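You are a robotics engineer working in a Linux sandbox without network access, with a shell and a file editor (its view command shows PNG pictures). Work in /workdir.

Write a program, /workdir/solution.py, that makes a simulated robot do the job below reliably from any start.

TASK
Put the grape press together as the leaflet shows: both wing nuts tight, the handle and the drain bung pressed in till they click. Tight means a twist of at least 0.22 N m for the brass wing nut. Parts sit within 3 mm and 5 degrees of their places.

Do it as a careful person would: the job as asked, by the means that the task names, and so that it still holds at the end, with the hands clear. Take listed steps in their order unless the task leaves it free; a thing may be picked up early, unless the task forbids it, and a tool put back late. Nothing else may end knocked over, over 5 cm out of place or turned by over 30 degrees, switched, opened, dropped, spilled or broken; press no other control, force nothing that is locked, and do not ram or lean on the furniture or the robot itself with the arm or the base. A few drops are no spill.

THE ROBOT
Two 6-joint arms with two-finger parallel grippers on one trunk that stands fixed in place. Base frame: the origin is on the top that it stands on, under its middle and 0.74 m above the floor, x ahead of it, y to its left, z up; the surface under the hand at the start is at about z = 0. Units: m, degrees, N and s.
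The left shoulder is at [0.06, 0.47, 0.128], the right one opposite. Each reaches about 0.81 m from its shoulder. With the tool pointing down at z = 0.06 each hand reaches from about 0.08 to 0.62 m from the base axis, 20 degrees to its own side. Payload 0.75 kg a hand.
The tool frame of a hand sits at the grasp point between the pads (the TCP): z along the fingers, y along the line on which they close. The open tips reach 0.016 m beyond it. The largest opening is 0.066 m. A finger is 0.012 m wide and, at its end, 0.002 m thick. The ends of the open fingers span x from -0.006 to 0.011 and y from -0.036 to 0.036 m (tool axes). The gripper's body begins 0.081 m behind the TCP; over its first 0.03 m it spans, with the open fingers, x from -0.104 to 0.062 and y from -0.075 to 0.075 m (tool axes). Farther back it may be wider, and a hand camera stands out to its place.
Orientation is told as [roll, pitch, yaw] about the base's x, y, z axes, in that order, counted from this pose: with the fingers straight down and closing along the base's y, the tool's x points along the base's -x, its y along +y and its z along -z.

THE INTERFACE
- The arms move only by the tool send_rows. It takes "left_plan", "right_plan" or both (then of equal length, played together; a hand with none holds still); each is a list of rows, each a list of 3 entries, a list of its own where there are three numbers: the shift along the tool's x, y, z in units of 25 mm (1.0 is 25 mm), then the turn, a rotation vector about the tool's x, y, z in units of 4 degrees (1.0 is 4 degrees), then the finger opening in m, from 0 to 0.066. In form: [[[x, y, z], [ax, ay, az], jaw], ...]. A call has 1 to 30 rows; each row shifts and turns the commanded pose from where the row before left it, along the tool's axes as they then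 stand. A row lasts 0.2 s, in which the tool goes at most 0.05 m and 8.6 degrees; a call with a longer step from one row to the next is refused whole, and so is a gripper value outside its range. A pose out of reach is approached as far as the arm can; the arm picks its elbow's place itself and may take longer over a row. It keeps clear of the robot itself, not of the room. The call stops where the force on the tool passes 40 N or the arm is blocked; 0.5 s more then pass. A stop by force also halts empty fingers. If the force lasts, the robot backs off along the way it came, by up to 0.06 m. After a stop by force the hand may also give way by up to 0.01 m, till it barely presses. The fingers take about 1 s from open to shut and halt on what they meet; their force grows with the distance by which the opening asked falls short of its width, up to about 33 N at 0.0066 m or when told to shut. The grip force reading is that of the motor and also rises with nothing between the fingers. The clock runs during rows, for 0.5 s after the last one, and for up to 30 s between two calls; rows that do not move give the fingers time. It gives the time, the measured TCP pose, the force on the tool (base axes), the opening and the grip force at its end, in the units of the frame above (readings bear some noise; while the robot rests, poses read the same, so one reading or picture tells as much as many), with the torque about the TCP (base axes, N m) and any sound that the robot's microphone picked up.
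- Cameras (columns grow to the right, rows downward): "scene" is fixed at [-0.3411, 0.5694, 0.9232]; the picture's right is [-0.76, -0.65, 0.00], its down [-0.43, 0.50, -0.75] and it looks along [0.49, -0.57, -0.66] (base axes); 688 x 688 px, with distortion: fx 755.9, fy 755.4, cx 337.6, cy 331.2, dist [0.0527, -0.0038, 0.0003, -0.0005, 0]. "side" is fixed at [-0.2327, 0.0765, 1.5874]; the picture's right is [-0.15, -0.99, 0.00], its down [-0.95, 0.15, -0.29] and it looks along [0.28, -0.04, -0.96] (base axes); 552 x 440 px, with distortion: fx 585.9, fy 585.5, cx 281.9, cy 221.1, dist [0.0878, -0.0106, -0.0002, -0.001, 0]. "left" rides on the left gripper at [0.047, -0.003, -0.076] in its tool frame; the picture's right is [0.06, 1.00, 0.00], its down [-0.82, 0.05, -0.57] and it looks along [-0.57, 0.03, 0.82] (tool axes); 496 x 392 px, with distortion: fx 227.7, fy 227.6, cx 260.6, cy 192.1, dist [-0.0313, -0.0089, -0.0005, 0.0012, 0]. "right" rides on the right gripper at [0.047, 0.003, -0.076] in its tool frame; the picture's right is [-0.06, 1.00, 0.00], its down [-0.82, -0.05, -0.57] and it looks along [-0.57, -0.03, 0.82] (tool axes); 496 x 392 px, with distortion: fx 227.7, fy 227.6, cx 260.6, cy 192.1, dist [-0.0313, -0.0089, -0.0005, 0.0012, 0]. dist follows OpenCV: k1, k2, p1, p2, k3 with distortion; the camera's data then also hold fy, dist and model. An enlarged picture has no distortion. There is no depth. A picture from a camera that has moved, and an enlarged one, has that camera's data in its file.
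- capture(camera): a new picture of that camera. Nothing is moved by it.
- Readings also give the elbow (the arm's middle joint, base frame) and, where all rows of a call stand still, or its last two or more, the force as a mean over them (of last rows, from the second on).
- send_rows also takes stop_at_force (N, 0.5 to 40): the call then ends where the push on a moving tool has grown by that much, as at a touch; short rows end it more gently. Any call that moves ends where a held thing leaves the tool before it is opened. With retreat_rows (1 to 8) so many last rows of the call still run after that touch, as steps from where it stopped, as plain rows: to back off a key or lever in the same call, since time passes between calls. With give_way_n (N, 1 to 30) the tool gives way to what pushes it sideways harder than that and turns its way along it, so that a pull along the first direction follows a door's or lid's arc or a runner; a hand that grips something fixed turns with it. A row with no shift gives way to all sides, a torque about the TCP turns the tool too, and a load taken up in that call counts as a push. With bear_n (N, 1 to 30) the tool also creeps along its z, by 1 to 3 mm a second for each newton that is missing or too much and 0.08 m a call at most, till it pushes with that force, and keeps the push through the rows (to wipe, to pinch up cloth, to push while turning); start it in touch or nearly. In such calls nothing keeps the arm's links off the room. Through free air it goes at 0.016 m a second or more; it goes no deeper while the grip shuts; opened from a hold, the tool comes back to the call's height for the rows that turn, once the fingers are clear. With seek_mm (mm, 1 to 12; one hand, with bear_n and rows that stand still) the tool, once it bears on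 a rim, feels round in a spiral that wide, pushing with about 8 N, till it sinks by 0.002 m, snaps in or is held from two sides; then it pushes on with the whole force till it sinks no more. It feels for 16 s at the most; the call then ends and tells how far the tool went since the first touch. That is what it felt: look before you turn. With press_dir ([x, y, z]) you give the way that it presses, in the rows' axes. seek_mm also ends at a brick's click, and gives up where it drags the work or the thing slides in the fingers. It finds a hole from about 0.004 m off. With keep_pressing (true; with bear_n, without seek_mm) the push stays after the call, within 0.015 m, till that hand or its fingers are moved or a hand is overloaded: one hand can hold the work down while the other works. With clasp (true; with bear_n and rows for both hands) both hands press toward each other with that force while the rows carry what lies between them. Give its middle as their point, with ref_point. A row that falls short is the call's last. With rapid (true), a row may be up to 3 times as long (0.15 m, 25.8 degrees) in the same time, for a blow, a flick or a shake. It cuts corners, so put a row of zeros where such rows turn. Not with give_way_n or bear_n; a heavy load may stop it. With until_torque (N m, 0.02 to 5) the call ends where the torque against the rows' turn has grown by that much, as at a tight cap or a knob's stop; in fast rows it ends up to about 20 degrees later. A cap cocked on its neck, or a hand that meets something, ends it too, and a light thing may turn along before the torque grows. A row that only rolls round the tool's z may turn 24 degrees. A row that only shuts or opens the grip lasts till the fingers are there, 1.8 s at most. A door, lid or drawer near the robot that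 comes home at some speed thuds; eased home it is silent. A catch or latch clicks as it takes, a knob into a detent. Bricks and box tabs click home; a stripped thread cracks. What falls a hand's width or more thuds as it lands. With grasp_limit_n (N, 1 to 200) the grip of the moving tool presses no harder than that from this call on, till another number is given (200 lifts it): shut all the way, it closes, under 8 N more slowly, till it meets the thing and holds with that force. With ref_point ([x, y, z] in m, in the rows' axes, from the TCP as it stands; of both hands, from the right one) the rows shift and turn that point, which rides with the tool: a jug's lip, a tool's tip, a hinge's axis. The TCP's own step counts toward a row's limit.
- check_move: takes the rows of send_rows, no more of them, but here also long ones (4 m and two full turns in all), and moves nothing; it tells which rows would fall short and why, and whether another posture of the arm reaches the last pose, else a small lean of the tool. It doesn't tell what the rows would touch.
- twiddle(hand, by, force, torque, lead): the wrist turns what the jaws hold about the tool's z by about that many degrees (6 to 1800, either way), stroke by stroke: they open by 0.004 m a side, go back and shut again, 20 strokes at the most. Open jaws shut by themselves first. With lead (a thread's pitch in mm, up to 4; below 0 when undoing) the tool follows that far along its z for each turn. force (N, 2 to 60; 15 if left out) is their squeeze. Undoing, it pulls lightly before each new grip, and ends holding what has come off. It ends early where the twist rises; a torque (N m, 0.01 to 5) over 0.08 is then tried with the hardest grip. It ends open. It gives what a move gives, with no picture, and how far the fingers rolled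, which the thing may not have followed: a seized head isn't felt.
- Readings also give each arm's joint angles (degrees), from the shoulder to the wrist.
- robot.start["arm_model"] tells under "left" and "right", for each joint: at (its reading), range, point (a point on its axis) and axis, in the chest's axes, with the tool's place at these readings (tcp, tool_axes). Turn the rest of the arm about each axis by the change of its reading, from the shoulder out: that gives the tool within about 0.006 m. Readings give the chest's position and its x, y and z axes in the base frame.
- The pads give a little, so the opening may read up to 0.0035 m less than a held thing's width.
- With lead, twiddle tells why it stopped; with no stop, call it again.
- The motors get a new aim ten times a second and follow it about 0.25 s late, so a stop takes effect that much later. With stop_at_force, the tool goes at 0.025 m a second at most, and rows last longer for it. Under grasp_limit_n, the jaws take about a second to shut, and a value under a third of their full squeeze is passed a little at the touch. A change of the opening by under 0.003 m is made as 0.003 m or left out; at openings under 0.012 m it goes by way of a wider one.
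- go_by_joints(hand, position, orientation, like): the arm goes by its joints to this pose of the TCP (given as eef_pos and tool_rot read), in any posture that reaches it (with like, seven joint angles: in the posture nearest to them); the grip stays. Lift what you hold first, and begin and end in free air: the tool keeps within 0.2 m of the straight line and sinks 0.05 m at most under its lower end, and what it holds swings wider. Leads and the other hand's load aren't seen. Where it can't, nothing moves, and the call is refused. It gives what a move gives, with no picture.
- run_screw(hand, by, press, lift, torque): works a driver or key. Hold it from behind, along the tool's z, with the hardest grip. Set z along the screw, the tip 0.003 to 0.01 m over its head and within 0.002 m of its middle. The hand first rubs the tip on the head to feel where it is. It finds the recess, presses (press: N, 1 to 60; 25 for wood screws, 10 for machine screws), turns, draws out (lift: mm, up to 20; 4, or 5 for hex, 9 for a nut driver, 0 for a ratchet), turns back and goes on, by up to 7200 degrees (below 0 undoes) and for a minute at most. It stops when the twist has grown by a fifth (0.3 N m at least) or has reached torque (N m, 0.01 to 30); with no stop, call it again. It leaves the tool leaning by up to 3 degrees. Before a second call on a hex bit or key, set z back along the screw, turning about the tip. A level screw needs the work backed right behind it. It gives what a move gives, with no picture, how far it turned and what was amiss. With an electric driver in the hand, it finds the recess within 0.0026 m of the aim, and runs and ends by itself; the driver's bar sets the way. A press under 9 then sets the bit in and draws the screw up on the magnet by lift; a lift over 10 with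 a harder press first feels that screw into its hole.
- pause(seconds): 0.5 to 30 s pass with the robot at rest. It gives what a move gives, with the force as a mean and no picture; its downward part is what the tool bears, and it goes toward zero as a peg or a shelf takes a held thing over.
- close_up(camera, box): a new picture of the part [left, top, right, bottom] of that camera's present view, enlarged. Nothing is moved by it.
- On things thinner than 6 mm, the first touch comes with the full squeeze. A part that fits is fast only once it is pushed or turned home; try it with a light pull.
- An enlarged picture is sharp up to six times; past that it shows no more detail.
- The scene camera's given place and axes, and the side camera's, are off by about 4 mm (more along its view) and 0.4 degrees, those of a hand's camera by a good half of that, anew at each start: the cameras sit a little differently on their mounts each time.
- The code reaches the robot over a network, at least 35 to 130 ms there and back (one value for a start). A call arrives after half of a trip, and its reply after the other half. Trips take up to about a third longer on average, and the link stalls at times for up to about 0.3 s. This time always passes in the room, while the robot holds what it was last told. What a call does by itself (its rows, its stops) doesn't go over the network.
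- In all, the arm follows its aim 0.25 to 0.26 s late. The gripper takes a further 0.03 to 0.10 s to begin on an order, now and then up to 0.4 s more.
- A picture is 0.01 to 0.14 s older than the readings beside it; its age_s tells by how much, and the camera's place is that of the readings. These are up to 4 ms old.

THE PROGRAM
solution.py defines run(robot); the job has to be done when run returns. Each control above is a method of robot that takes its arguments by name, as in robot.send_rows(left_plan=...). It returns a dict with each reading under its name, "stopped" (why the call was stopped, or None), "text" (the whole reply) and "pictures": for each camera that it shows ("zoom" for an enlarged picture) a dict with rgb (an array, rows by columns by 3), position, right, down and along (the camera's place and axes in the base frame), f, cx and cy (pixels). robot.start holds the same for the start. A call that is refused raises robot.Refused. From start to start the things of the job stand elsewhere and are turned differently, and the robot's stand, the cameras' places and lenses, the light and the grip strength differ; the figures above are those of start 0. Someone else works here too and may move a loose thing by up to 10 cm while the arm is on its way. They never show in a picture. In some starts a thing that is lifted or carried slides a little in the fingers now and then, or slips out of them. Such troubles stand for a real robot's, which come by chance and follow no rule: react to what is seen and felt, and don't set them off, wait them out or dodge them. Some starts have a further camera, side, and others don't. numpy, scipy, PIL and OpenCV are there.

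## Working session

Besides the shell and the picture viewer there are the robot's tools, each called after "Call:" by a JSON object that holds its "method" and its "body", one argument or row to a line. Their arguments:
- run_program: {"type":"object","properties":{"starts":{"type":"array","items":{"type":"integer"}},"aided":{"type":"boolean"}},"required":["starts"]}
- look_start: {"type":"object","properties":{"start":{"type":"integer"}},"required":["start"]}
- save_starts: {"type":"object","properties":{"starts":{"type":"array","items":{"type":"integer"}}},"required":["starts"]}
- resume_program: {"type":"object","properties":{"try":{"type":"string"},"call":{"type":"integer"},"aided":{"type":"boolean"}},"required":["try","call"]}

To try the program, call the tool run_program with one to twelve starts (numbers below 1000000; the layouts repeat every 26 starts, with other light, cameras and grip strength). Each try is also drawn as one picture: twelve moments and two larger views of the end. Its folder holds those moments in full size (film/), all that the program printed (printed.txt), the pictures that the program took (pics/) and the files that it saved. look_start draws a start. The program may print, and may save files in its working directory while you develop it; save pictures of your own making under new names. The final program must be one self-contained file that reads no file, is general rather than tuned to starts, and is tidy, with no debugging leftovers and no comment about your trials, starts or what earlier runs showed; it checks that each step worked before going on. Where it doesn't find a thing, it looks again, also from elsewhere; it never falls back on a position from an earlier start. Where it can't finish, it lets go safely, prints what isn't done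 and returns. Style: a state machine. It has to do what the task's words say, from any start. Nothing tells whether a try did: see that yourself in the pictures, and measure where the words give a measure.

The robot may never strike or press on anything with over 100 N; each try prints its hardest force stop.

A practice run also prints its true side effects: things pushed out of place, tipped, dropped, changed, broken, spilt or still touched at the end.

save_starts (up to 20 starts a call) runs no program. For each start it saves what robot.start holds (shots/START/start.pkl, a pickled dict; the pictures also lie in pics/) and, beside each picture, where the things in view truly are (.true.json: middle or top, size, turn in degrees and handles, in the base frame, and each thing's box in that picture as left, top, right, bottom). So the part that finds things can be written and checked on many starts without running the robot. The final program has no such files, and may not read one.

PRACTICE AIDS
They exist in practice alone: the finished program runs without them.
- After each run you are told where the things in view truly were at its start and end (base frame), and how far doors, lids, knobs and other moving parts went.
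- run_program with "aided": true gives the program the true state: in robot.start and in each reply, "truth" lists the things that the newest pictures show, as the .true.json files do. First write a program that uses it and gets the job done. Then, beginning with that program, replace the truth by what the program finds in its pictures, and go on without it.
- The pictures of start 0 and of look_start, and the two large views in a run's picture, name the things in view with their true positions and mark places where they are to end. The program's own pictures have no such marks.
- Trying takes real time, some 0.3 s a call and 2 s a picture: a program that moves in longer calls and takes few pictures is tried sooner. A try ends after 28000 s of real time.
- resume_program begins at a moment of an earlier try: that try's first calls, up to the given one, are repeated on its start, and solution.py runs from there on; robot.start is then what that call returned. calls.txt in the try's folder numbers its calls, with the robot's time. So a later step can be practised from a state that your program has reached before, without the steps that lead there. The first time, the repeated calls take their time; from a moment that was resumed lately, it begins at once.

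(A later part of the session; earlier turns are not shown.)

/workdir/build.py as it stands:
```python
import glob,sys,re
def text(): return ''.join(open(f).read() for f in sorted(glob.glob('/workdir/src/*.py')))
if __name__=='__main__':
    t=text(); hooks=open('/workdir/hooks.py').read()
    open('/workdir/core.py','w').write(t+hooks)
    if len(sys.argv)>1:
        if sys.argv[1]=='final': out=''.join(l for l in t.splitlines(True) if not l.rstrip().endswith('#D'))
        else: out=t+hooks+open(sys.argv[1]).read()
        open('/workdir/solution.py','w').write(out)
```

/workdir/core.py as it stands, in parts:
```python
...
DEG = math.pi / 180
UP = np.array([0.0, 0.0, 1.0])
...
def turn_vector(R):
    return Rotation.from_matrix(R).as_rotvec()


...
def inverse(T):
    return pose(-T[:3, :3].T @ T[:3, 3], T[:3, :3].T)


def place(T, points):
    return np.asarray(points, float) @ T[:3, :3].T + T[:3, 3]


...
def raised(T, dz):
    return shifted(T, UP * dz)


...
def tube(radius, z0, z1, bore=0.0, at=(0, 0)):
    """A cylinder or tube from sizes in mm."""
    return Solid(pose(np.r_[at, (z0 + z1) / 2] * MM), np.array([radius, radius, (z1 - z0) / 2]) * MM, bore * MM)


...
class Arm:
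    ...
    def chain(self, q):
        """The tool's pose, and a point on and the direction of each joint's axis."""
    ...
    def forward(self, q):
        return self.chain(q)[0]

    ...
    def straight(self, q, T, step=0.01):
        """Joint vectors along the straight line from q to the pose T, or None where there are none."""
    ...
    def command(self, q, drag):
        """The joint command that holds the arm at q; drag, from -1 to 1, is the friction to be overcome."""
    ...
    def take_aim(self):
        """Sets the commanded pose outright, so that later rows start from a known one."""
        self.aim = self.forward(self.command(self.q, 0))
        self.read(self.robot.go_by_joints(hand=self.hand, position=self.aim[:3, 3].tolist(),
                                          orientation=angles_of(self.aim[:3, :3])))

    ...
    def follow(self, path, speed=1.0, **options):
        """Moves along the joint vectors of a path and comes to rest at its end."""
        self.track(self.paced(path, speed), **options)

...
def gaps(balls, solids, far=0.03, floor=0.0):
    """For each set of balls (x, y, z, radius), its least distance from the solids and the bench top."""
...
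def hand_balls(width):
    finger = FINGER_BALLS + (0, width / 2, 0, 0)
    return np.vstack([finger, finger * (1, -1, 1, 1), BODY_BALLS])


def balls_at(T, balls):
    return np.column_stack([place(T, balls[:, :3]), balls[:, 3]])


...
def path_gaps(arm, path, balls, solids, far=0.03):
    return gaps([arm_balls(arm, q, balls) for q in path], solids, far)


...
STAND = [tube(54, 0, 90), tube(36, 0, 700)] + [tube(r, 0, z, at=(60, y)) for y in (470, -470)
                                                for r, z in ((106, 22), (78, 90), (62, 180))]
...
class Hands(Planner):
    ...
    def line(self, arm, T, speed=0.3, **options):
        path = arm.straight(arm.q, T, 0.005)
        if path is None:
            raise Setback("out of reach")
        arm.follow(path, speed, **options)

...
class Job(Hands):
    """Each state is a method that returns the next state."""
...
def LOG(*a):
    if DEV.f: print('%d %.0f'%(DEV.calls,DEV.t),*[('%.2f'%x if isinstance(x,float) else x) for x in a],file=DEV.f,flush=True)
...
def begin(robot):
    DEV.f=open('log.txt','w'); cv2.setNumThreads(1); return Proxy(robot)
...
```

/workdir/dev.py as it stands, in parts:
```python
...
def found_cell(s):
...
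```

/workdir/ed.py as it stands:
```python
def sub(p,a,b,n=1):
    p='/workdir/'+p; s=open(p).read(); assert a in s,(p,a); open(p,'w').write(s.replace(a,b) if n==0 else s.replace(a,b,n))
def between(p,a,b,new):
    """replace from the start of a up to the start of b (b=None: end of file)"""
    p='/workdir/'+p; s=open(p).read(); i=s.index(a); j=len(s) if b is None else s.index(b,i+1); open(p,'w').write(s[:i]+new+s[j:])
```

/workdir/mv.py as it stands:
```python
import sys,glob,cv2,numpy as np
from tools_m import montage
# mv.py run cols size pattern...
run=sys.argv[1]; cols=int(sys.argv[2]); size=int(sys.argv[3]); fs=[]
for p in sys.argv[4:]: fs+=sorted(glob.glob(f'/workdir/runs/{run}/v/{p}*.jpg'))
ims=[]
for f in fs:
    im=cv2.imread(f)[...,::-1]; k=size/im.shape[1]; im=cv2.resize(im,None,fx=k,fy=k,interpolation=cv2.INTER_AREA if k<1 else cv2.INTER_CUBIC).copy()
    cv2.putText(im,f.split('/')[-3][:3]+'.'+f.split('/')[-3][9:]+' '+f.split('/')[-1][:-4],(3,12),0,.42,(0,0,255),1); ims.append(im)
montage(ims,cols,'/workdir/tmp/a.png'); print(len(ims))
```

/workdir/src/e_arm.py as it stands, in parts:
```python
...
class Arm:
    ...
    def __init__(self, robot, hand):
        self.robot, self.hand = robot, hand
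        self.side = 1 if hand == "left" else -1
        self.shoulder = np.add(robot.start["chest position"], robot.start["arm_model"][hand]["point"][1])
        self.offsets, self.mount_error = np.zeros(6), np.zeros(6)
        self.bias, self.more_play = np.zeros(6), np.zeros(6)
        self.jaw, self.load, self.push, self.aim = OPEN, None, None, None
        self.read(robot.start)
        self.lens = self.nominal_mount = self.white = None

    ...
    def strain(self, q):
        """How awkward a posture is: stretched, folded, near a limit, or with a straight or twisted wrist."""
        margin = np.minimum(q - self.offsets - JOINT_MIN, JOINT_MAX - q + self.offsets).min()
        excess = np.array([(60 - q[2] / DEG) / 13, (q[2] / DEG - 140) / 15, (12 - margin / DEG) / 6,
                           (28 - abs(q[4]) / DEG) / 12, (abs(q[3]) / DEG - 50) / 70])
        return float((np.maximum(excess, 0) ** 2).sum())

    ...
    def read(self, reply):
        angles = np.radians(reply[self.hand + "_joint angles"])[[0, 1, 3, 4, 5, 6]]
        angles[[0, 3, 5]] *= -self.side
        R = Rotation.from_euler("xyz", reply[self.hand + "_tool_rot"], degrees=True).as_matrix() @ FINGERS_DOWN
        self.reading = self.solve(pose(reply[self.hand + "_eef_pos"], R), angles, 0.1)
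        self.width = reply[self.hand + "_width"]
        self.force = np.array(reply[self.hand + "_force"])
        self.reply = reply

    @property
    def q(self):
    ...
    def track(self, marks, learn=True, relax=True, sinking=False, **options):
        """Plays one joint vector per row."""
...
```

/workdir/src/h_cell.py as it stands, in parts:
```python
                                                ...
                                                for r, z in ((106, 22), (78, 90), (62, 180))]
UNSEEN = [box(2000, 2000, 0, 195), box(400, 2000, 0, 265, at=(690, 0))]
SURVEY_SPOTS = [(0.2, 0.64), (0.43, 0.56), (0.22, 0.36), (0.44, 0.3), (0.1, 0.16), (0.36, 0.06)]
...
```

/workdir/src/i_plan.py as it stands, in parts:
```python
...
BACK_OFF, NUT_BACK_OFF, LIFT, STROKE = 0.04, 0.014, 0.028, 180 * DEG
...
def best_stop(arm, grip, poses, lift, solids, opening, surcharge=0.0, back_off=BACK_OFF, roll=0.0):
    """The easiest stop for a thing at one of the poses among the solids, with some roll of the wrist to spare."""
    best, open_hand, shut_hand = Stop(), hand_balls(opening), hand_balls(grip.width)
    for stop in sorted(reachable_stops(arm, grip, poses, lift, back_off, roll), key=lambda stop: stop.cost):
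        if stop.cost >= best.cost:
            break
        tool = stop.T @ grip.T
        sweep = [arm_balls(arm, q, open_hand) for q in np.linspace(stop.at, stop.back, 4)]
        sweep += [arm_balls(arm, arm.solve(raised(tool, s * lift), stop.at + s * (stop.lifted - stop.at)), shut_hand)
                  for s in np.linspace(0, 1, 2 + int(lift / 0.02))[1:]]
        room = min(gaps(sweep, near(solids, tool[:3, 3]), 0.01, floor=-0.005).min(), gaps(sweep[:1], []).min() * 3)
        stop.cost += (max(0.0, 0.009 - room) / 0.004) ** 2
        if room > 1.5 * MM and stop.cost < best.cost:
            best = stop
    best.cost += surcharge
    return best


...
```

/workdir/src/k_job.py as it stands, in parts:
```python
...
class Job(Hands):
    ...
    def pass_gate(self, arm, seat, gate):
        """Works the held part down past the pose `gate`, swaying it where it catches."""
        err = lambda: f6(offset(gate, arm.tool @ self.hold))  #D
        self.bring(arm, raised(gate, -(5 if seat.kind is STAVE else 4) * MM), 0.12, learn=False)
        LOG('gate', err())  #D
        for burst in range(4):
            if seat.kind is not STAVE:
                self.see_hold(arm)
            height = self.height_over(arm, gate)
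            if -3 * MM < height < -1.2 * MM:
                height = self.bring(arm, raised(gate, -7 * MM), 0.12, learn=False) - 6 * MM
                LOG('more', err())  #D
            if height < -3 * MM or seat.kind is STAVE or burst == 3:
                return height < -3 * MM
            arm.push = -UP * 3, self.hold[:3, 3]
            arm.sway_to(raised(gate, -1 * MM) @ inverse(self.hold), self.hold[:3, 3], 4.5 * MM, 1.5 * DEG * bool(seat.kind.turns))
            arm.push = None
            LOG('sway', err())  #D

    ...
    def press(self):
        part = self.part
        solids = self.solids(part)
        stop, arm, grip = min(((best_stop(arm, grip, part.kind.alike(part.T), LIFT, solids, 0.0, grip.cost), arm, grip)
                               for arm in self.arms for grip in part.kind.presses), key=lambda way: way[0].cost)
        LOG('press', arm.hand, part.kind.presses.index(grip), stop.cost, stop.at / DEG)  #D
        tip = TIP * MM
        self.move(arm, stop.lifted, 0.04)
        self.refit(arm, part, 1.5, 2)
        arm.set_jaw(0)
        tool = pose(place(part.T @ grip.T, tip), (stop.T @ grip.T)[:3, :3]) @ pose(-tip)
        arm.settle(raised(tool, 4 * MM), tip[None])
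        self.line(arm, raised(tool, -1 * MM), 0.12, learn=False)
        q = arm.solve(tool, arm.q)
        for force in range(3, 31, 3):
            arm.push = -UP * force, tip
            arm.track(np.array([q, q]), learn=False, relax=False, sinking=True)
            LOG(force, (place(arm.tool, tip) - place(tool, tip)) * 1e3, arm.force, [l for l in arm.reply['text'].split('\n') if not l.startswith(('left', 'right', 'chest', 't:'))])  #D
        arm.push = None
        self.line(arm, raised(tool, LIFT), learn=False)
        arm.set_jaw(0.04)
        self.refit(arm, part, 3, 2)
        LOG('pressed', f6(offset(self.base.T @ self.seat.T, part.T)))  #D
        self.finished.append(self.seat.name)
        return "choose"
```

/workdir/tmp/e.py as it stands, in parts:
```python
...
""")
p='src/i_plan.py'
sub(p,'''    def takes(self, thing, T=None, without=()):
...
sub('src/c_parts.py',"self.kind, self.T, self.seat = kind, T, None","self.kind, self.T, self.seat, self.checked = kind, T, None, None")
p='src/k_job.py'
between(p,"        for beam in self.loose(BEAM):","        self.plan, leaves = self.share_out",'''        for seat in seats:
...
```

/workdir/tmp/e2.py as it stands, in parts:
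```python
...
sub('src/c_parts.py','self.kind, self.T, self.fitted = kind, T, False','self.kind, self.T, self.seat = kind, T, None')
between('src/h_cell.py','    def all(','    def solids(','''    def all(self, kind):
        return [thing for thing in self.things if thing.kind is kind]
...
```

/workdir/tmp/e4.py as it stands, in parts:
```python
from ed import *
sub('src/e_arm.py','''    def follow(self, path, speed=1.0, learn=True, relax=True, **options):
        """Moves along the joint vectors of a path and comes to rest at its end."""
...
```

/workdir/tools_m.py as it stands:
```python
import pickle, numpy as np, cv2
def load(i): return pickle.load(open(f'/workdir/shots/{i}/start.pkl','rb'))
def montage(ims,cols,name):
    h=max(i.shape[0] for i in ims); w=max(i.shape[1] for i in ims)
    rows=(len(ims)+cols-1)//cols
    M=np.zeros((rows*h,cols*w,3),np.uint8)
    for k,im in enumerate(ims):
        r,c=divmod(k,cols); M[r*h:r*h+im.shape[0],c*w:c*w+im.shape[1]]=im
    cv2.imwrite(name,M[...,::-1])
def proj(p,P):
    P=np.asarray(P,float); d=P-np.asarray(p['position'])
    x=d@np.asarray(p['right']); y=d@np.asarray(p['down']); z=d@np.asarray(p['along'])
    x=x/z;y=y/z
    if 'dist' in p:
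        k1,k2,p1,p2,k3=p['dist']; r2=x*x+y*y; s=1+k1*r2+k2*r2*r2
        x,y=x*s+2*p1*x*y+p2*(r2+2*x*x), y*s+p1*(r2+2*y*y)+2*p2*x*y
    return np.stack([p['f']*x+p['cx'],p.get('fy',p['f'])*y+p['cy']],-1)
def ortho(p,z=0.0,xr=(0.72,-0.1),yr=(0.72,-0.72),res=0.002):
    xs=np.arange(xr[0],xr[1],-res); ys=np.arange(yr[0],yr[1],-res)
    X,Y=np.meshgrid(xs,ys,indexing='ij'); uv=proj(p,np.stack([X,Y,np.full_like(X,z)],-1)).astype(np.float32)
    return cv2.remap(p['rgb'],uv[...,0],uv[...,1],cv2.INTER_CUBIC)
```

View /workdir/runs/031_start9/film.png

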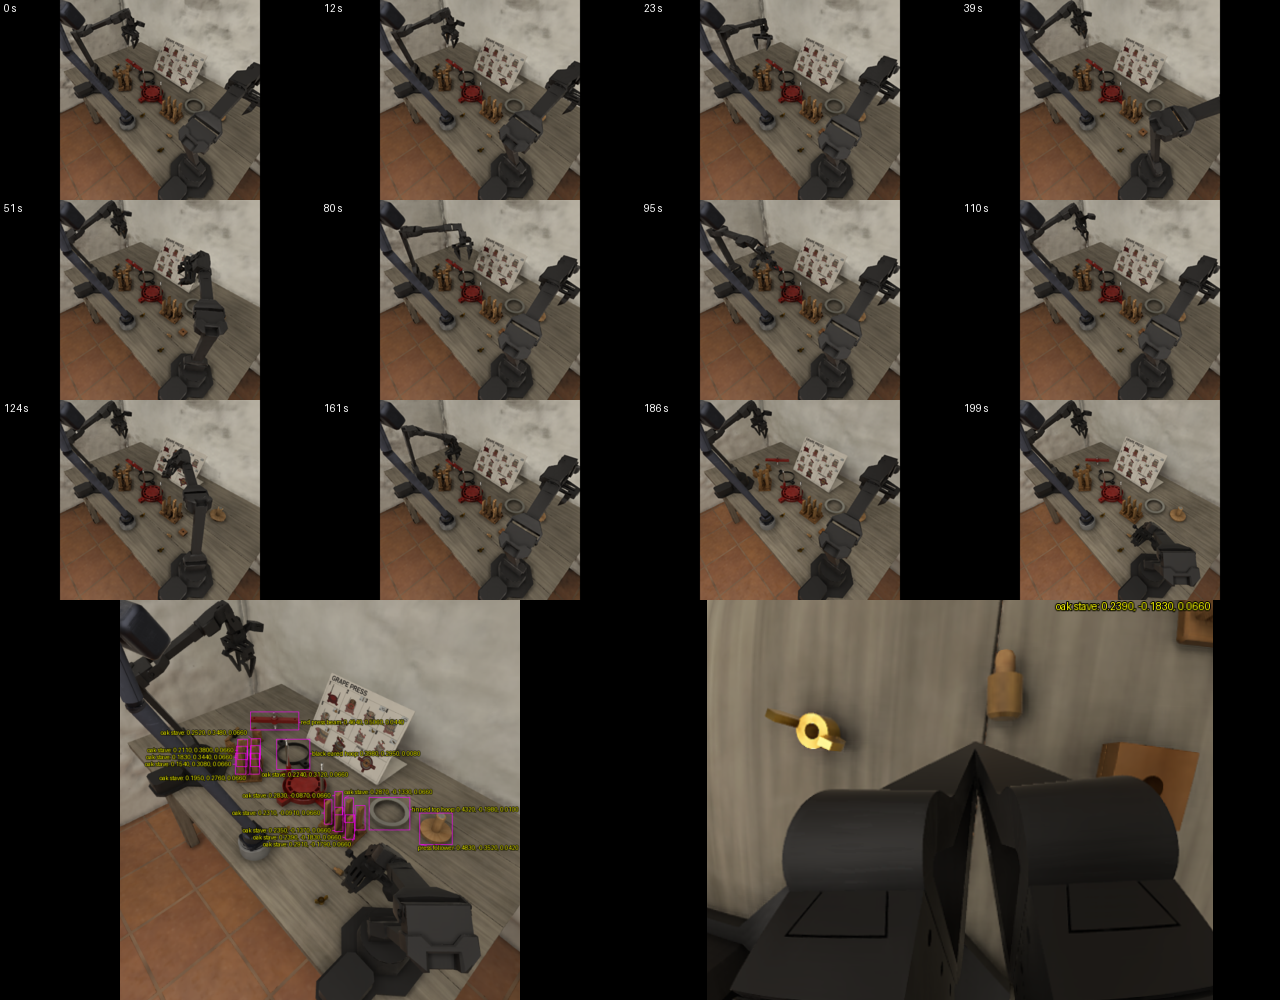

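```bash
cd /workdir && cat > x_14.py <<'EOF'

def run(robot):
    robot=begin(robot); c=Job(robot); arm=c.arms[1]; rng=np.random.default_rng(1); out=[]
    arm.aim=arm.forward(arm.command(arm.q,0)); arm.follow(arm.straight(arm.q,raised(arm.tool,.03))); arm.take_aim()
    while len(out)<260:
        q=np.r_[rng.uniform(0,80),rng.uniform(-40,30),rng.uniform(125,168),rng.uniform(-80,80),rng.uniform(15,110),rng.uniform(-165,165)]*DEG
        T=arm.forward(q)
        if T[2,2]>-.3 or path_gaps(arm,[q],hand_balls(.04),STAND)[0]<.003: continue
        P=[arm.forward(p) for p in np.linspace(arm.q,q,12)]; P[0]=arm.aim
        rows=[[((inverse(a)@b)[:3,3]/.025).tolist(),(turn_vector((inverse(a)@b)[:3,:3])/(4*DEG)).tolist(),.04] for a,b in zip(P,P[1:])]
        r=robot.check_move(right_plan=rows); out.append((q,r['text']))
    pickle.dump(out,open('cm.pkl','wb'))
EOF
python3 build.py x_14.py
```

```text
(no output)
```

Call:
{"method": "run_program", "body": {
  "starts": [9]
}}

```text
start 9: the program ran to its end; ended at 38 s after 262 calls; force stops 0; side effects: none; picture: runs/032_start9/film.png
truly, at the start (base frame, m): oak stave middle [0.211, 0.38, 0.066], turned -128.0 degrees; oak stave middle [0.252, 0.348, 0.066], turned -128.0 degrees; oak stave middle [0.183, 0.344, 0.066], turned -128.0 degrees; oak stave middle [0.224, 0.312, 0.066], turned -128.0 degrees; oak stave middle [0.154, 0.308, 0.066], turned -128.0 degrees; oak stave middle [0.195, 0.276, 0.066], turned -128.0 degrees; oak stave middle [0.231, -0.091, 0.066], turned -85.0 degrees; oak stave middle [0.283, -0.087, 0.066], turned -85.0 degrees; oak stave middle [0.235, -0.137, 0.066], turned -85.0 degrees; oak stave middle [0.287, -0.133, 0.066], turned -85.0 degrees; oak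 stave middle [0.239, -0.183, 0.066], turned -85.0 degrees; oak stave middle [0.291, -0.179, 0.066], turned -85.0 degrees; black eared hoop middle [0.398, 0.295, 0.008], turned 84.0 degrees; tinned top hoop middle [0.432, -0.198, 0.01], turned 178.0 degrees; press follower middle [0.483, -0.352, 0.042], turned -107.0 degrees; red press beam middle [0.396, 0.468, 0.044], turned -89.0 degrees
truly, at the end (base frame, m): oak stave middle [0.211, 0.38, 0.066], turned -128.0 degrees; oak stave middle [0.252, 0.348, 0.066], turned -128.0 degrees; oak stave middle [0.183, 0.344, 0.066], turned -128.0 degrees; oak stave middle [0.224, 0.312, 0.066], turned -128.0 degrees; oak stave middle [0.154, 0.308, 0.066], turned -128.0 degrees; oak stave middle [0.195, 0.276, 0.066], turned -128.0 degrees; oak stave middle [0.231, -0.091, 0.066], turned -85.0 degrees; oak stave middle [0.283, -0.087, 0.066], turned -85.0 degrees; oak stave middle [0.235, -0.137, 0.066], turned -85.0 degrees; oak stave middle [0.287, -0.133, 0.066], turned -85.0 degrees; oak stave middle [0.239, -0.183, 0.066], turned -85.0 degrees; oak stave middle [0.291, -0.179, 0.066], turned -85.0 degrees; black eared hoop middle [0.398, 0.295, 0.008], turned 84.0 degrees; tinned top hoop middle [0.432, -0.198, 0.01], turned 178.0 degrees; press follower middle [0.483, -0.352, 0.042], turned -107.0 degrees; red press beam middle [0.396, 0.468, 0.044], turned -89.0 degrees
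```

```bash
cd /workdir && ./py - <<'EOF'
from dev import *
import collections,re
o=pickle.load(open('runs/032_start9/cm.pkl','rb'))
C=collections.Counter(re.sub(r'[-\d.]+','#',t)[:260] for q,t in o)
for t,n in C.most_common(6): print(n,t)
ok=C.most_common(1)[0][0]
bad=[(q,t) for q,t in o if re.sub(r'[-\d.]+','#',t)[:260]!=ok]
print(len(bad)); 
for q,t in sorted(bad,key=lambda p:p[0][2])[:14]: print((q/DEG).round(0),t[:150].replace('\n',' / '))
print(np.histogram([q[2]/DEG for q,t in bad],range(125,175,5))[0],np.histogram([q[2]/DEG for q,t in o],range(125,175,5))[0])
EOF
```

```text
246 every row is in reach
8 right hand would fall short: row # (row #: the arm would meet the robot's body; short by # m and # degrees; no clear posture reaches the last pose from here; it does with the tool turned by [#, #, #] degrees about the base axes)
4 right hand would fall short: row #, # (row #: the arm would meet the robot's body; short by # m and # degrees; no clear posture reaches the last pose from here)
2 right hand would fall short: row # (row #: the arm would meet the robot's body; short by # m and # degrees; no clear posture reaches the last pose from here)
14
[ 26.   2. 136.   9.  88. -70.] right hand would fall short: row 11 (row 11: the arm would meet the robot's body; short by 0.016 m and 4.0 degrees; no clear posture reaches the last 
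[  33.    8.  139.   17.   84. -122.] right hand would fall short: row 10, 11 (row 10: the arm would meet the robot's body; short by 0.005 m and 2.0 degrees; no clear posture reaches the l
[ 52.  -4. 140. -16.  93.  77.] right hand would fall short: row 11 (row 11: the arm would meet the robot's body; short by 0.007 m and 2.0 degrees; no clear posture reaches the last 
[ 33.  -4. 141.  -3.  79.  97.] right hand would fall short: row 10, 11 (row 10: the arm would meet the robot's body; short by 0.01 m and 2.0 degrees; no clear posture reaches the la
[ 14.  -6. 146. -31.  91.   2.] right hand would fall short: row 10, 11 (row 10: the arm would meet the robot's body; short by 0.006 m and 1.0 degrees; no clear posture reaches the l
[ 37.  -3. 150. -27.  91.  87.] right hand would fall short: row 11 (row 11: the arm would meet the robot's body; short by 0.024 m and 7.0 degrees; no clear posture reaches the last 
[ 33. -20. 153.  34.  76.  31.] right hand would fall short: row 11 (row 11: the arm would meet the robot's body; short by 0.026 m and 4.0 degrees; no clear posture reaches the last 
[  7.  -8. 153.  36.  78.  95.] right hand would fall short: row 11 (row 11: the arm would meet the robot's body; short by 0.016 m and 6.0 degrees; no clear posture reaches the last 
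[ 38. -20. 156. -19.  55. 104.] right hand would fall short: row 10, 11 (row 10: the arm would meet the robot's body; short by 0.006 m and 1.0 degrees; no clear posture reaches the l
[ 71. -18. 157.  55.  72.  72.] right hand would fall short: row 11 (row 11: the arm would meet the robot's body; short by 0.019 m and 4.0 degrees; no clear posture reaches the last 
[ 16. -22. 157. -35.  61. 159.] right hand would fall short: row 11 (row 11: the arm would meet the robot's body; short by 0.03 m and 8.0 degrees; no clear posture reaches the last p
[ 77.  -8. 161. -71.  52.  20.] right hand would fall short: row 11 (row 11: the arm would meet the robot's body; short by 0.006 m and 2.0 degrees; no clear posture reaches the last 
[ 55. -21. 162. -59.  30. 155.] right hand would fall short: row 11 (row 11: the arm would meet the robot's body; short by 0.011 m and 2.0 degrees; no clear posture reaches the last 
[ 56. -36. 164.  19.  33. -50.] right hand would fall short: row 11 (row 11: the arm would meet the robot's body; short by 0.003 m and 1.0 degrees; no clear posture reaches the last 
[0 0 2 2 1 3 3 3 0] [42 43 48 48 31 21 16  7  4]
```

```bash
cd /workdir && ./py - <<'EOF'
from dev import *
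import re
o=pickle.load(open('runs/032_start9/cm.pkl','rb')); c=found_cell(9); a=c.arms[1]
o.append((np.array([54.6,-19.3,160.9,48.7,24.9,95.2])*DEG-a.offsets,'short by 0.035 m'));o.append((np.array([48.69,-30.,159.81,35.99,37.17,104.25])*DEG-a.offsets,'short by 0.000 m'))
R=[]
for q,t in o:
    T,P,_=a.chain(q); b=balls_at(T,hand_balls(.04)); r=np.hypot(*(b[:,:2]-a.shoulder[:2]).T)-b[:,3]
    m=re.search(r'short by ([\d.]+)',t)
    R.append((r.min(),b[r.argmin(),2],path_gaps(a,[q],hand_balls(.04),STAND,.2)[0],np.hypot(*(P[3,:2]-a.shoulder[:2])),P[3,2],np.hypot(*(T[:2,3]-a.shoulder[:2])),T[2,3],float(m.group(1)) if m else -.001))
R=np.array(R)*1e3; R=R[np.argsort(R[:,0])]
print(R[:48].round(0)); print(R[48:][R[48:,-1]>=0].round(0))
EOF
```

```text
[[ 27. 240.   4. 159. 287.  83. 118.  -1.]
 [ 43. 250.  33. 184. 277. 140. 167.  -1.]
 [ 44. 328.  96. 167. 364. 185. 273.  -1.]
 [ 53. 263.  26. 177. 312. 128. 193.  -1.]
 [ 58. 260.   4. 190. 289.  79. 155.  -1.]
 [ 59. 213.  11.  95. 213. 240.  81.  -1.]
 [ 67. 145.   5. 173. 225. 146.  74.  26.]
 [ 69. 121.   6. 163. 217. 142.  27.   6.]
 [ 70. 197.  12. 109. 234. 230. 148.  -1.]
 [ 70. 113.   4. 189. 186. 140.  61.  16.]
 [ 71. 140.   8. 206. 179. 104.  85.  24.]
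 [ 71. 214.  19. 107. 214. 221. 111.  -1.]
 [ 72. 221.  16. 108. 220. 178.  36.   3.]
 [ 72. 110.   8. 155. 214. 156.  45.  30.]
 [ 75. 210.  25. 166. 285. 154. 171.  -1.]
 [ 75. 178.  13. 140. 276. 170.  99.  -1.]
 [ 76. 196.  15. 112. 196. 230.  51.  -1.]
 [ 78. 261.  29. 165. 360. 122. 171.  -1.]
 [ 80. 191.   9. 116. 191. 222.  28.  -1.]
 [ 81. 157.  19. 150. 242. 195. 117.  -1.]
 [ 81. 162.  18. 183. 202. 193.  45.  -1.]
 [ 83.  99.   6. 160. 204. 194.  87.  19.]
 [ 83. 209.  26. 203. 245. 206. 120.  -1.]
 [ 84. 190.  23. 167. 314. 137. 154.  -1.]
 [ 84. 120.  14. 137. 227. 207.  49.   0.]
 [ 84. 235.  35. 120. 235. 212.  87.  -1.]
 [ 85. 251.  56. 121. 251. 265. 125.  -1.]
 [ 87. 250.  56. 123. 249. 267. 136.  -1.]
 [ 87. 224.  42. 200. 306. 188. 110.  -1.]
 [ 87. 265.  65. 176. 333. 245. 222.  -1.]
 [ 87. 244.  41. 174. 323. 153. 144.  -1.]
 [ 88. 233.  34. 125. 233. 223.  65.  -1.]
 [ 89. 173.  27. 165. 282. 171.  83.  -1.]
 [ 89.  97.  13. 245. 214. 112.  90.   7.]
 [ 91. 127.  25. 219. 203. 134.  97.   6.]
 [ 92. 137.  30. 157. 241. 236.  59.  -1.]
 [ 93.  89.   3. 148. 196. 225.  19.  35.]
 [ 94. 281.  83. 198. 351. 181. 221.  -1.]
 [ 94. 301.  71. 170. 319. 194. 234.  -1.]
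 [ 94. 229.  44. 131. 229. 239.  73.  -1.]
 [ 95. 179.  33. 183. 239. 255. 143.  -1.]
 [ 97. 251.  62. 133. 251. 245. 154.  -1.]
 [ 97.  50.  19. 243. 210. 124.  50.  10.]
 [ 97. 231.  42. 200. 254. 156. 136.  -1.]
 [ 98. 129.  31. 140. 237. 228.  63.  -1.]
 [100. 197.   4. 136. 197. 224.  30.  11.]
 [100.  43.  18. 263. 164. 129.  45.   5.]
 [101. 285.  90. 138. 285. 311. 195.  -1.]]
[[107.  71.  29. 272. 201. 133.  65.  16.]
 [109.  58.   6. 153. 166. 221.  32.   6.]]
```

```bash
cd /workdir; ./py - <<'EOF'
from ed import *
sub('src/h_cell.py',"UNSEEN =","GUARDED = [tube(r, 0, z, at=(60, y)) for y in (470, -470) for r, z in ((125, 60), (110, 180))] + [tube(60, 0, 700)]\nUNSEEN =")
sub('src/i_plan.py',"        stop.cost += (max(0.0, 0.009 - room) / 0.004) ** 2\n","        stop.cost += (max(0.0, 0.009 - room) / 0.004) ** 2 - 400 * min(0.0, gaps(sweep[:4], GUARDED, floor=-1).min())\n")
sub('src/e_arm.py',"        self.reply = reply\n","""        self.reply = reply
        self.heard += [line for line in reply["text"].splitlines() if line.startswith("heard")]
""")
sub('src/e_arm.py',"        self.read(robot.start)\n","        self.heard = []\n        self.read(robot.start)\n")
sub('src/e_arm.py',"(q[2] / DEG - 140) / 15","(q[2] / DEG - 138) / 12")
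p='src/k_job.py'
between(p,"        for force in range(3, 31, 3)","        arm.push = None\n        self.line(arm, raised(tool, LIFT)",'''        arm.heard = []
        for force in range(6, 34, 3):
            arm.push = -UP * force, tip
            try:
                arm.track(np.array([q, q]), learn=False, relax=False, sinking=True)
            except Stopped:
                break
            LOG(force, (place(arm.tool, tip) - place(tool, tip)) * 1e3, arm.force)  #D
            if arm.heard:
                break
''')
EOF
python3 build.py x_13.py
```

```text
(no output)
```

Call:
{"method": "run_program", "body": {
  "starts": [2,9,14]
}}

```text
start 2: the program ran to its end; ended at 512 s after 261 calls; force stops 0; side effects: none; picture: runs/033_start2/film.png
truly, at the start (base frame, m): oak stave middle [0.171, 0.124, 0.066], turned -59.0 degrees; oak stave middle [0.216, 0.151, 0.066], turned -59.0 degrees; oak stave middle [0.194, 0.084, 0.066], turned -59.0 degrees; oak stave middle [0.239, 0.111, 0.066], turned -59.0 degrees; oak stave middle [0.218, 0.045, 0.066], turned -59.0 degrees; oak stave middle [0.263, 0.072, 0.066], turned -59.0 degrees; oak stave middle [0.221, -0.333, 0.066], turned -90.0 degrees; oak stave middle [0.273, -0.334, 0.066], turned -90.0 degrees; oak stave middle [0.221, -0.379, 0.066], turned -90.0 degrees; oak stave middle [0.273, -0.38, 0.066], turned -90.0 degrees; oak stave middle [0.221, -0.425, 0.066], turned -90.0 degrees; oak stave middle [0.273, -0.426, 0.066], turned -90.0 degrees; black eared hoop middle [0.397, 0.106, 0.008], turned -90.0 degrees; tinned top hoop middle [0.402, -0.251, 0.01], turned 6.0 degrees; press follower middle [0.396, -0.452, 0.042], turned 98.0 degrees; red press beam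 middle [0.529, 0.338, 0.044], turned -65.0 degrees
truly, at the end (base frame, m): oak stave middle [0.171, 0.124, 0.066], turned -59.0 degrees; oak stave middle [0.216, 0.151, 0.066], turned -59.0 degrees; oak stave middle [0.194, 0.084, 0.066], turned -59.0 degrees; oak stave middle [0.239, 0.111, 0.066], turned -59.0 degrees; oak stave middle [0.218, 0.045, 0.066], turned -59.0 degrees; oak stave middle [0.263, 0.072, 0.066], turned -59.0 degrees; oak stave middle [0.221, -0.333, 0.066], turned -90.0 degrees; oak stave middle [0.273, -0.334, 0.066], turned -90.0 degrees; oak stave middle [0.221, -0.379, 0.066], turned -90.0 degrees; oak stave middle [0.273, -0.38, 0.066], turned -90.0 degrees; oak stave middle [0.221, -0.425, 0.066], turned -90.0 degrees; oak stave middle [0.273, -0.426, 0.066], turned -90.0 degrees; black eared hoop middle [0.397, 0.106, 0.008], turned -90.0 degrees; tinned top hoop middle [0.402, -0.251, 0.01], turned 6.0 degrees; press follower middle [0.396, -0.452, 0.042], turned 98.0 degrees; red press beam middle [0.294, -0.099, 0.163], turned -90.0 degrees

start 9: the program ran to its end; ended at 630 s after 310 calls; force stops 0; side effects: gp nut1 is still touched; picture: runs/033_start9/film.png
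truly, at the start (base frame, m): oak stave middle [0.211, 0.38, 0.066], turned -128.0 degrees; oak stave middle [0.252, 0.348, 0.066], turned -128.0 degrees; oak stave middle [0.183, 0.344, 0.066], turned -128.0 degrees; oak stave middle [0.224, 0.312, 0.066], turned -128.0 degrees; oak stave middle [0.154, 0.308, 0.066], turned -128.0 degrees; oak stave middle [0.195, 0.276, 0.066], turned -128.0 degrees; oak stave middle [0.231, -0.091, 0.066], turned -85.0 degrees; oak stave middle [0.283, -0.087, 0.066], turned -85.0 degrees; oak stave middle [0.235, -0.137, 0.066], turned -85.0 degrees; oak stave middle [0.287, -0.133, 0.066], turned -85.0 degrees; oak stave middle [0.239, -0.183, 0.066], turned -85.0 degrees; oak stave middle [0.291, -0.179, 0.066], turned -85.0 degrees; black eared hoop middle [0.398, 0.295, 0.008], turned 84.0 degrees; tinned top hoop middle [0.432, -0.198, 0.01], turned 178.0 degrees; press follower middle [0.483, -0.352, 0.042], turned -107.0 degrees; red press beam middle [0.396, 0.468, 0.044], turned -89.0 degrees
truly, at the end (base frame, m): oak stave middle [0.211, 0.38, 0.066], turned -128.0 degrees; oak stave middle [0.252, 0.348, 0.066], turned -128.0 degrees; oak stave middle [0.183, 0.344, 0.066], turned -128.0 degrees; oak stave middle [0.224, 0.312, 0.066], turned -128.0 degrees; oak stave middle [0.154, 0.308, 0.066], turned -128.0 degrees; oak stave middle [0.195, 0.276, 0.066], turned -128.0 degrees; oak stave middle [0.231, -0.091, 0.066], turned -85.0 degrees; oak stave middle [0.283, -0.087, 0.066], turned -85.0 degrees; oak stave middle [0.235, -0.137, 0.066], turned -85.0 degrees; oak stave middle [0.287, -0.133, 0.066], turned -85.0 degrees; oak stave middle [0.239, -0.183, 0.066], turned -85.0 degrees; oak stave middle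 [0.291, -0.179, 0.066], turned -85.0 degrees; black eared hoop middle [0.398, 0.295, 0.008], turned 84.0 degrees; tinned top hoop middle [0.432, -0.198, 0.01], turned 178.0 degrees; press follower middle [0.483, -0.352, 0.042], turned -107.0 degrees; red press beam middle [0.294, 0.101, 0.163], turned -90.0 degrees

start 14: the program ran to its end; ended at 163 s after 74 calls; force stops 0; side effects: gp beam is still touched; picture: runs/033_start14/film.png
truly, at the start (base frame, m): oak stave middle [0.125, 0.185, 0.066], turned -114.0 degrees; oak stave middle [0.172, 0.164, 0.066], turned -114.0 degrees; oak stave middle [0.106, 0.143, 0.066], turned -114.0 degrees; oak stave middle [0.153, 0.122, 0.066], turned -114.0 degrees; oak stave middle [0.087, 0.101, 0.066], turned -114.0 degrees; oak stave middle [0.134, 0.08, 0.066], turned -114.0 degrees; oak stave middle [0.21, -0.172, 0.066], turned -110.0 degrees; oak stave middle [0.259, -0.19, 0.066], turned -110.0 degrees; oak stave middle [0.194, -0.215, 0.066], turned -110.0 degrees; oak stave middle [0.243, -0.233, 0.066], turned -110.0 degrees; oak stave middle [0.178, -0.259, 0.066], turned -110.0 degrees; oak stave middle [0.227, -0.276, 0.066], turned -110.0 degrees; black eared hoop middle [0.395, 0.215, 0.008], turned -90.0 degrees; tinned top hoop middle [0.434, -0.188, 0.01], turned -1.0 degrees; press follower middle [0.407, -0.439, 0.042], turned 76.0 degrees; red press beam middle [0.355, 0.115, 0.044], turned -74.0 degrees
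truly, at the end (base frame, m): oak stave middle [0.125, 0.185, 0.066], turned -114.0 degrees; oak stave middle [0.172, 0.164, 0.066], turned -114.0 degrees; oak stave middle [0.106, 0.143, 0.066], turned -114.0 degrees; oak stave middle [0.153, 0.122, 0.066], turned -114.0 degrees; oak stave middle [0.087, 0.101, 0.066], turned -114.0 degrees; oak stave middle [0.134, 0.08, 0.066], turned -114.0 degrees; oak stave middle [0.21, -0.172, 0.066], turned -110.0 degrees; oak stave middle [0.259, -0.19, 0.066], turned -110.0 degrees; oak stave middle [0.194, -0.215, 0.066], turned -110.0 degrees; oak stave middle [0.243, -0.233, 0.066], turned -110.0 degrees; oak stave middle [0.178, -0.259, 0.066], turned -110.0 degrees; oak stave middle [0.227, -0.276, 0.066], turned -110.0 degrees; black eared hoop middle [0.395, 0.215, 0.008], turned -90.0 degrees; tinned top hoop middle [0.434, -0.188, 0.01], turned -1.0 degrees; press follower middle [0.407, -0.439, 0.042], turned 76.0 degrees; red press beam middle [0.355, 0.115, 0.044], turned -74.0 degrees
```

```bash
cd /workdir; echo "--- 2"; ./lg 033_start2 130 | grep -v -e found -e share -e ' hold ' -e refit -e ' at \[' -e shut | tail -75; echo --- 14;  ./lg 033_start14 150 | tail -6
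```

```text
--- 2
68 144 == bung right grip 3 0.63 [ 0.19 -0.1   0.01]
79 176 base [0.0 2.0 0.5|0.1 0.0 0.0] 0.84 105
82 181 over [0.3 0.5 14.9|0.2 -0.1 0.1]
83 182 gate [0.2 0.9 0.6|0.6 -0.1 0.1]
85 189 sway [0.5 -0.1 -1.0|-0.1 0.0 -0.2]
87 196 sway [-1.2 -1.4 -5.0|-0.7 0.1 0.1]
89 198 down [-0.7 -1.3 5.5|-0.0 0.3 -0.4]
93 203 press right 2 0.00 [ 71.26  14.14 103.9   -0.11  62.07 -19.25]
101 219 6 [ 0.53  0.55 -0.68] [ 0.9  4.1 16.8]
102 220 9 [ 0.48  0.35 -1.  ] [ 1.6  6.9 18.5]
103 221 12 [-0.04  0.36 -1.86] [-1.7 -5.4 15.6]
104 223 !! send_rows None ['heard: snap'] 
104 223 15 [-0.15  0.47 -5.14] [ 1.   4.7 20.2]
107 227 pressed [0.2 1.2 2.8|0.2 0.0 -175.1]
107 227 == relay beam left grip 7 0.76 [ 0.1  -0.06  0.  ]
121 258 down 2.73
124 262 == beam right grip 7 0.20 [ 0.29 -0.1   0.12]
137 287 base [-0.4 0.1 0.0|0.0 0.1 0.1] 0.68 656
140 291 over [0.2 -0.5 31.6|-0.1 -0.0 -0.2]
141 293 gate [0.2 -0.3 -3.4|0.2 -0.2 0.1]
143 296 down [-0.4 -0.2 -1.3|0.2 -0.0 -0.0]
147 300 seated [0.1 0.4 -1.9|0.4 0.3 0.1]
147 300 == relay wing nut right grip 6 0.73 [ 0.1  -0.12  0.  ]
159 324 down 5.76
162 329 == relay wing nut right grip 5 0.53 [ 0.13 -0.21  0.  ]
173 347 down 4.51
176 351 == left wing nut right grip 2 4.85 [ 0.29 -0.01  0.18]
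188 371 base [1.0 0.2 -0.2|0.1 -0.1 0.1] 0.69 464
191 375 over [0.3 0.6 9.1|0.1 -0.0 -0.1]
192 377 gate [0.5 -0.9 0.5|0.5 -0.4 -0.1]
194 384 sway [0.7 -1.3 -5.4|-0.9 0.2 -0.1]
201 395 nut [ 1.37 -0.31  7.66] [-0.48  0.67  1.46]
205 406 rolled 180 twist 0.08 [1.2 0.9 0.5] [-0.31, -0.23, 0.05] w 39.50 q3 47.91
208 410 nut [1.7  0.04 7.08] [-0.84  1.08  0.36]
212 419 rolled 179 twist 0.07 [ -7.4 -15.2  -3.9] [-0.15, -0.36, 0.05] w 39.50 q3 47.57
215 422 nut [ 1.71 -0.39  6.41] [-0.85  0.87  0.4 ]
219 433 rolled 180 twist 0.06 [ 1.4  2.2 -0.1] [0.06, -0.31, 0.04] w 39.50 q3 48.28
222 437 nut [ 1.29 -0.18  5.85] [-0.95  0.91  0.82]
226 446 rolled 179 twist 0.08 [-0.7  0.3  0.3] [-0.51, -0.27, 0.04] w 39.50 q3 48.42
229 450 nut [ 1.63 -0.33  5.17] [-0.94  0.84  0.63]
232 458 rolled 179 twist 0.08 [-1.7 -1.2  0.1] [-0.47, -0.28, 0.04] w 39.50 q3 48.50
235 461 nut [ 1.61 -0.02  4.49] [-0.95  0.81  1.38]
238 469 rolled 179 twist 0.09 [4.4 8.5 9.4] [-0.62, 0.03, 0.06] w 39.50 q3 48.22
241 473 nut [ 1.7  -0.13  4.  ] [-0.99  0.78  0.04]
245 483 rolled 179 twist 0.09 [-4.6 -6.6 -3.4] [-0.19, -0.32, 0.07] w 37.80 q3 48.90
248 487 nut [ 1.51 -0.13  3.23] [-0.92  0.77  1.11]
252 497 rolled 180 twist 0.08 [3.8 9.9 8.7] [-0.69, -0.23, 0.03] w 39.50 q3 48.68
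255 501 nut [ 1.56 -0.13  2.74] [-0.88  0.73  0.21]
258 509 rolled 179 twist 0.07 [-5.4 -8.8 -1.1] [-0.01, -0.29, 0.05] w 39.50 q3 49.02
261 512 nut [ 1.46 -0.18  2.23] [-0.98  0.76 -0.02]
261 512 Traceback (most recent call last):
<run_path>.Setback: the wing nut is out of reach

--- 14
69 155 refit beam [0.6 0.1 -0.8|0.2 -0.1 0.0] 0.75 494
71 159 at [-2.6 0.6 -0.9|0.2 0.2 -0.1] q [-46.54  25.49  81.29  -8.91  78.29 -60.97]
74 163 shut [-0.6 -0.6 -2.7|0.1 0.1 0.1] 14.40 31.10
74 163 Traceback (most recent call last):
<run_path>.Setback: the fingers missed the beam
```

```bash
cd /workdir && echo "--- 9"; ./lg 033_start9 130 | grep -v -e found -e share -e refit -e ' at \[' -e shut | tail -85
```

```text
--- 9
98 217 == bung left grip 4 0.82 [0.19 0.1  0.01]
107 242 hold bung [-1.2 -0.7 0.5|0.1 2.9 0.2] 0.75 226 w 16.30
109 244 base [2.1 -0.1 0.1|-0.3 0.2 0.1] 0.51 685
112 249 over [-0.5 -0.0 15.5|0.0 -0.1 -0.0]
113 251 gate [0.4 -0.1 -2.5|-0.2 -0.2 0.1]
114 251 hold bung [0.6 0.1 -0.6|-0.2 0.6 0.2] 0.75 208 w 16.30
115 253 more [-0.6 0.2 -4.7|-0.1 -0.1 -0.0]
116 254 down [0.7 -0.5 3.6|-0.2 -0.4 0.1]
120 259 press left 2 0.00 [-72.16  13.12 105.47   2.2   60.63  31.26]
128 274 6 [-1.03 -0.29 -0.42] [-2.3  6.5  8.9]
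129 275 9 [-1.14 -0.47 -0.51] [ 0.4 -3.2 16.6]
130 276 12 [-1.21 -0.6  -0.8 ] [ 1.6 -3.7 21.1]
131 277 15 [-1.3  -0.47 -1.52] [ 1.1 -7.7 23.5]
132 279 18 [-1.25 -0.2  -2.41] [ 0.6 -2.  25.1]
133 280 !! send_rows None ['heard: snap'] 
133 280 21 [-1.18 -0.17 -4.3 ] [ 1.1 -3.9 30.2]
136 283 pressed [1.3 -1.4 2.2|-0.8 -2.9 -10.1]
136 283 == beam left grip 8 0.27 [0.29 0.1  0.12]
146 305 hold beam [-1.1 -0.4 0.1|-0.2 0.2 0.1] 0.63 578 w 9.70
148 307 base [0.3 0.5 -0.3|0.0 0.1 0.0] 0.66 617
151 312 over [0.3 -0.4 30.2|0.2 -0.0 -0.0]
152 314 gate [0.2 0.1 -0.7|-0.3 -0.3 0.1]
153 314 hold beam [-0.1 0.7 0.1|-1.0 0.0 -0.3] 0.63 578 w 9.70
154 320 sway [-1.0 1.5 -7.6|1.0 0.4 0.1]
155 320 hold beam [-2.7 -1.4 0.7|1.0 -1.8 0.1] 0.68 562 w 9.70
156 323 down [0.6 0.8 -1.4|0.1 -0.1 0.1]
160 327 seated [0.6 1.6 -2.0|0.1 0.1 0.1]
160 327 == relay wing nut left grip 6 6.49 [0.1  0.12 0.  ]
167 345 hold wing nut [-0.0 -0.8 0.7|-0.1 -0.3 -0.2] 0.75 328 w 17.70
169 349 hold wing nut [-0.1 0.0 0.3|-0.1 0.1 0.1] 0.62 325 w 17.70
171 353 down 4.85
174 357 == left wing nut left grip 0 0.08 [0.29 0.19 0.18]
183 373 hold wing nut [1.0 -0.7 -0.0|-0.3 -0.2 -0.1] 0.60 519 w 39.60
185 376 base [-0.3 0.4 -0.1|-0.2 -0.1 -0.1] 0.72 700
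186 378 over [-0.4 0.1 8.9|0.0 -0.2 0.1]
187 379 gate [-0.3 0.3 -4.3|-0.1 -0.2 -0.1]
188 379 hold wing nut [-0.9 -0.1 0.2|0.2 -3.1 -0.0] 0.62 501 w 39.60
194 390 nut [0.02 0.65 6.93] [-0.21 -0.15 -0.32]
198 399 rolled 179 twist 0.05 [ 1.4 -0.1  2.9] [-0.02, 0.08, 0.05] w 39.60 q3 94.52
201 403 nut [-0.05  0.94  6.43] [-0.43 -0.24 -0.83]
204 411 rolled 179 twist 0.12 [ 3.7 -3.   1. ] [0.2, 0.34, 0.11] w 39.60 q3 94.74
207 414 nut [0.1  0.63 5.73] [-0.41 -0.21 -0.82]
211 425 rolled 179 twist 0.13 [-1.   1.8  1.3] [-0.21, 0.0, 0.13] w 39.60 q3 94.69
214 429 nut [0.1  0.82 5.06] [-0.43 -0.23 -1.7 ]
218 439 rolled 179 twist 0.09 [-3.3  3.4  0.2] [-0.35, -0.22, 0.1] w 39.60 q3 94.73
221 443 nut [0.06 0.73 4.77] [-0.45 -0.18 -0.78]
224 452 rolled 179 twist 0.07 [-3.4  3.4 -0.2] [-0.32, -0.15, 0.08] w 39.60 q3 94.88
227 455 nut [0.06 0.85 3.95] [-0.43 -0.36 -0.95]
230 466 rolled 179 twist 0.07 [-1.   1.   0.4] [-0.28, -0.13, 0.07] w 39.60 q3 95.11
233 469 nut [0.18 0.7  3.34] [-0.57 -0.5  -1.55]
236 479 rolled 179 twist 0.10 [-0.8  1.   0.1] [-0.26, -0.05, 0.1] w 39.60 q3 95.14
239 483 nut [0.07 1.03 2.64] [-0.65 -0.45 -1.21]
243 492 rolled 179 twist 0.06 [ 0.4 -0.7  0.2] [0.05, 0.28, 0.06] w 38.60 q3 95.44
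246 495 nut [0.07 0.91 2.11] [-0.62 -0.38 -0.65]
249 503 rolled 180 twist 0.06 [-0.1  0.  -0.1] [-0.05, 0.0, 0.06] w 39.60 q3 95.34
252 506 nut [-0.13  0.93  1.49] [-0.57 -0.42 -0.84]
256 516 rolled 179 twist 0.11 [-2.1  3.1  0.5] [-0.28, -0.12, 0.11] w 39.60 q3 95.53
259 520 nut [0.1  0.78 1.09] [-0.47 -0.49 -0.86]
262 531 rolled 179 twist 0.10 [-4.5  5.2 -0.3] [-0.27, -0.14, 0.1] w 39.60 q3 95.53
265 534 nut [-0.02  0.87  0.3 ] [-0.37 -0.38 -0.67]
268 545 !! send_rows stopped in row 18 (left hand): the torque grew by the amount asked; the commanded pose is now the measured on
268 545 rolled 178 twist -0.36 [-0.8  2.   0.2] [-0.23, 0.11, -0.36] w 39.60 q3 95.60
269 546 +2: 177.9 0.11 39.60
270 547 +2: 178.7 0.43 39.60
271 548 +2: 180.7 0.48 39.60
272 549 +2: 182.7 0.48 39.60
273 550 +2: 184.7 0.48 39.60
274 551 +2: 186.7 0.47 39.60
275 552 +2: 188.6 0.44 39.30
276 553 +2: 191.0 0.36 39.30
277 554 +2: 193.3 0.31 39.30
278 555 +2: 195.4 0.25 39.10
279 556 +2: 197.8 0.20 39.10
280 557 +2: 199.8 0.15 38.40
281 558 +2: 202.8 -0.23 37.50
282 559 +2: 204.2 -0.02 36.80
284 561 tight [-0.46 -0.01  1.16] [0.66 0.12 1.64]
284 561 == relay wing nut right grip 3 0.64 [ 0.13 -0.03  0.  ]
294 590 hold wing nut [-0.5 0.2 0.3|0.2 -0.5 0.1] 0.57 545 w 39.60
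296 596 hold wing nut [0.0 0.0 -0.1|-0.1 -0.1 0.0] 0.54 534 w 39.60
298 600 down 3.85
301 606 == right wing nut left grip 2 4.83 [0.29 0.01 0.18]
310 630 Traceback (most recent call last):
<run_path>.Setback: the fingers missed the wing nut
```

```bash
cd /workdir; ./lg 033_start9 150 | tail -7; ./py mv.py 033_start9 4 372 0136 0265 0284 0298 0301 030 031
```

```text
301 606 == right wing nut left grip 2 4.83 [0.29 0.01 0.18]
305 621 refit wing nut [1.0 -0.3 1.3|-0.3 0.1 -0.1] 0.62 499
307 625 at [3.8 -7.4 7.6|-1.2 -0.3 0.3] q [ -80.25   35.05   76.76   -3.69   64.45 -123.92]
310 630 shut [3.6 -6.8 7.7|-1.1 -0.4 0.0] 0.00 24.00
310 630 Traceback (most recent call last):
<run_path>.Setback: the fingers missed the wing nut

4
```

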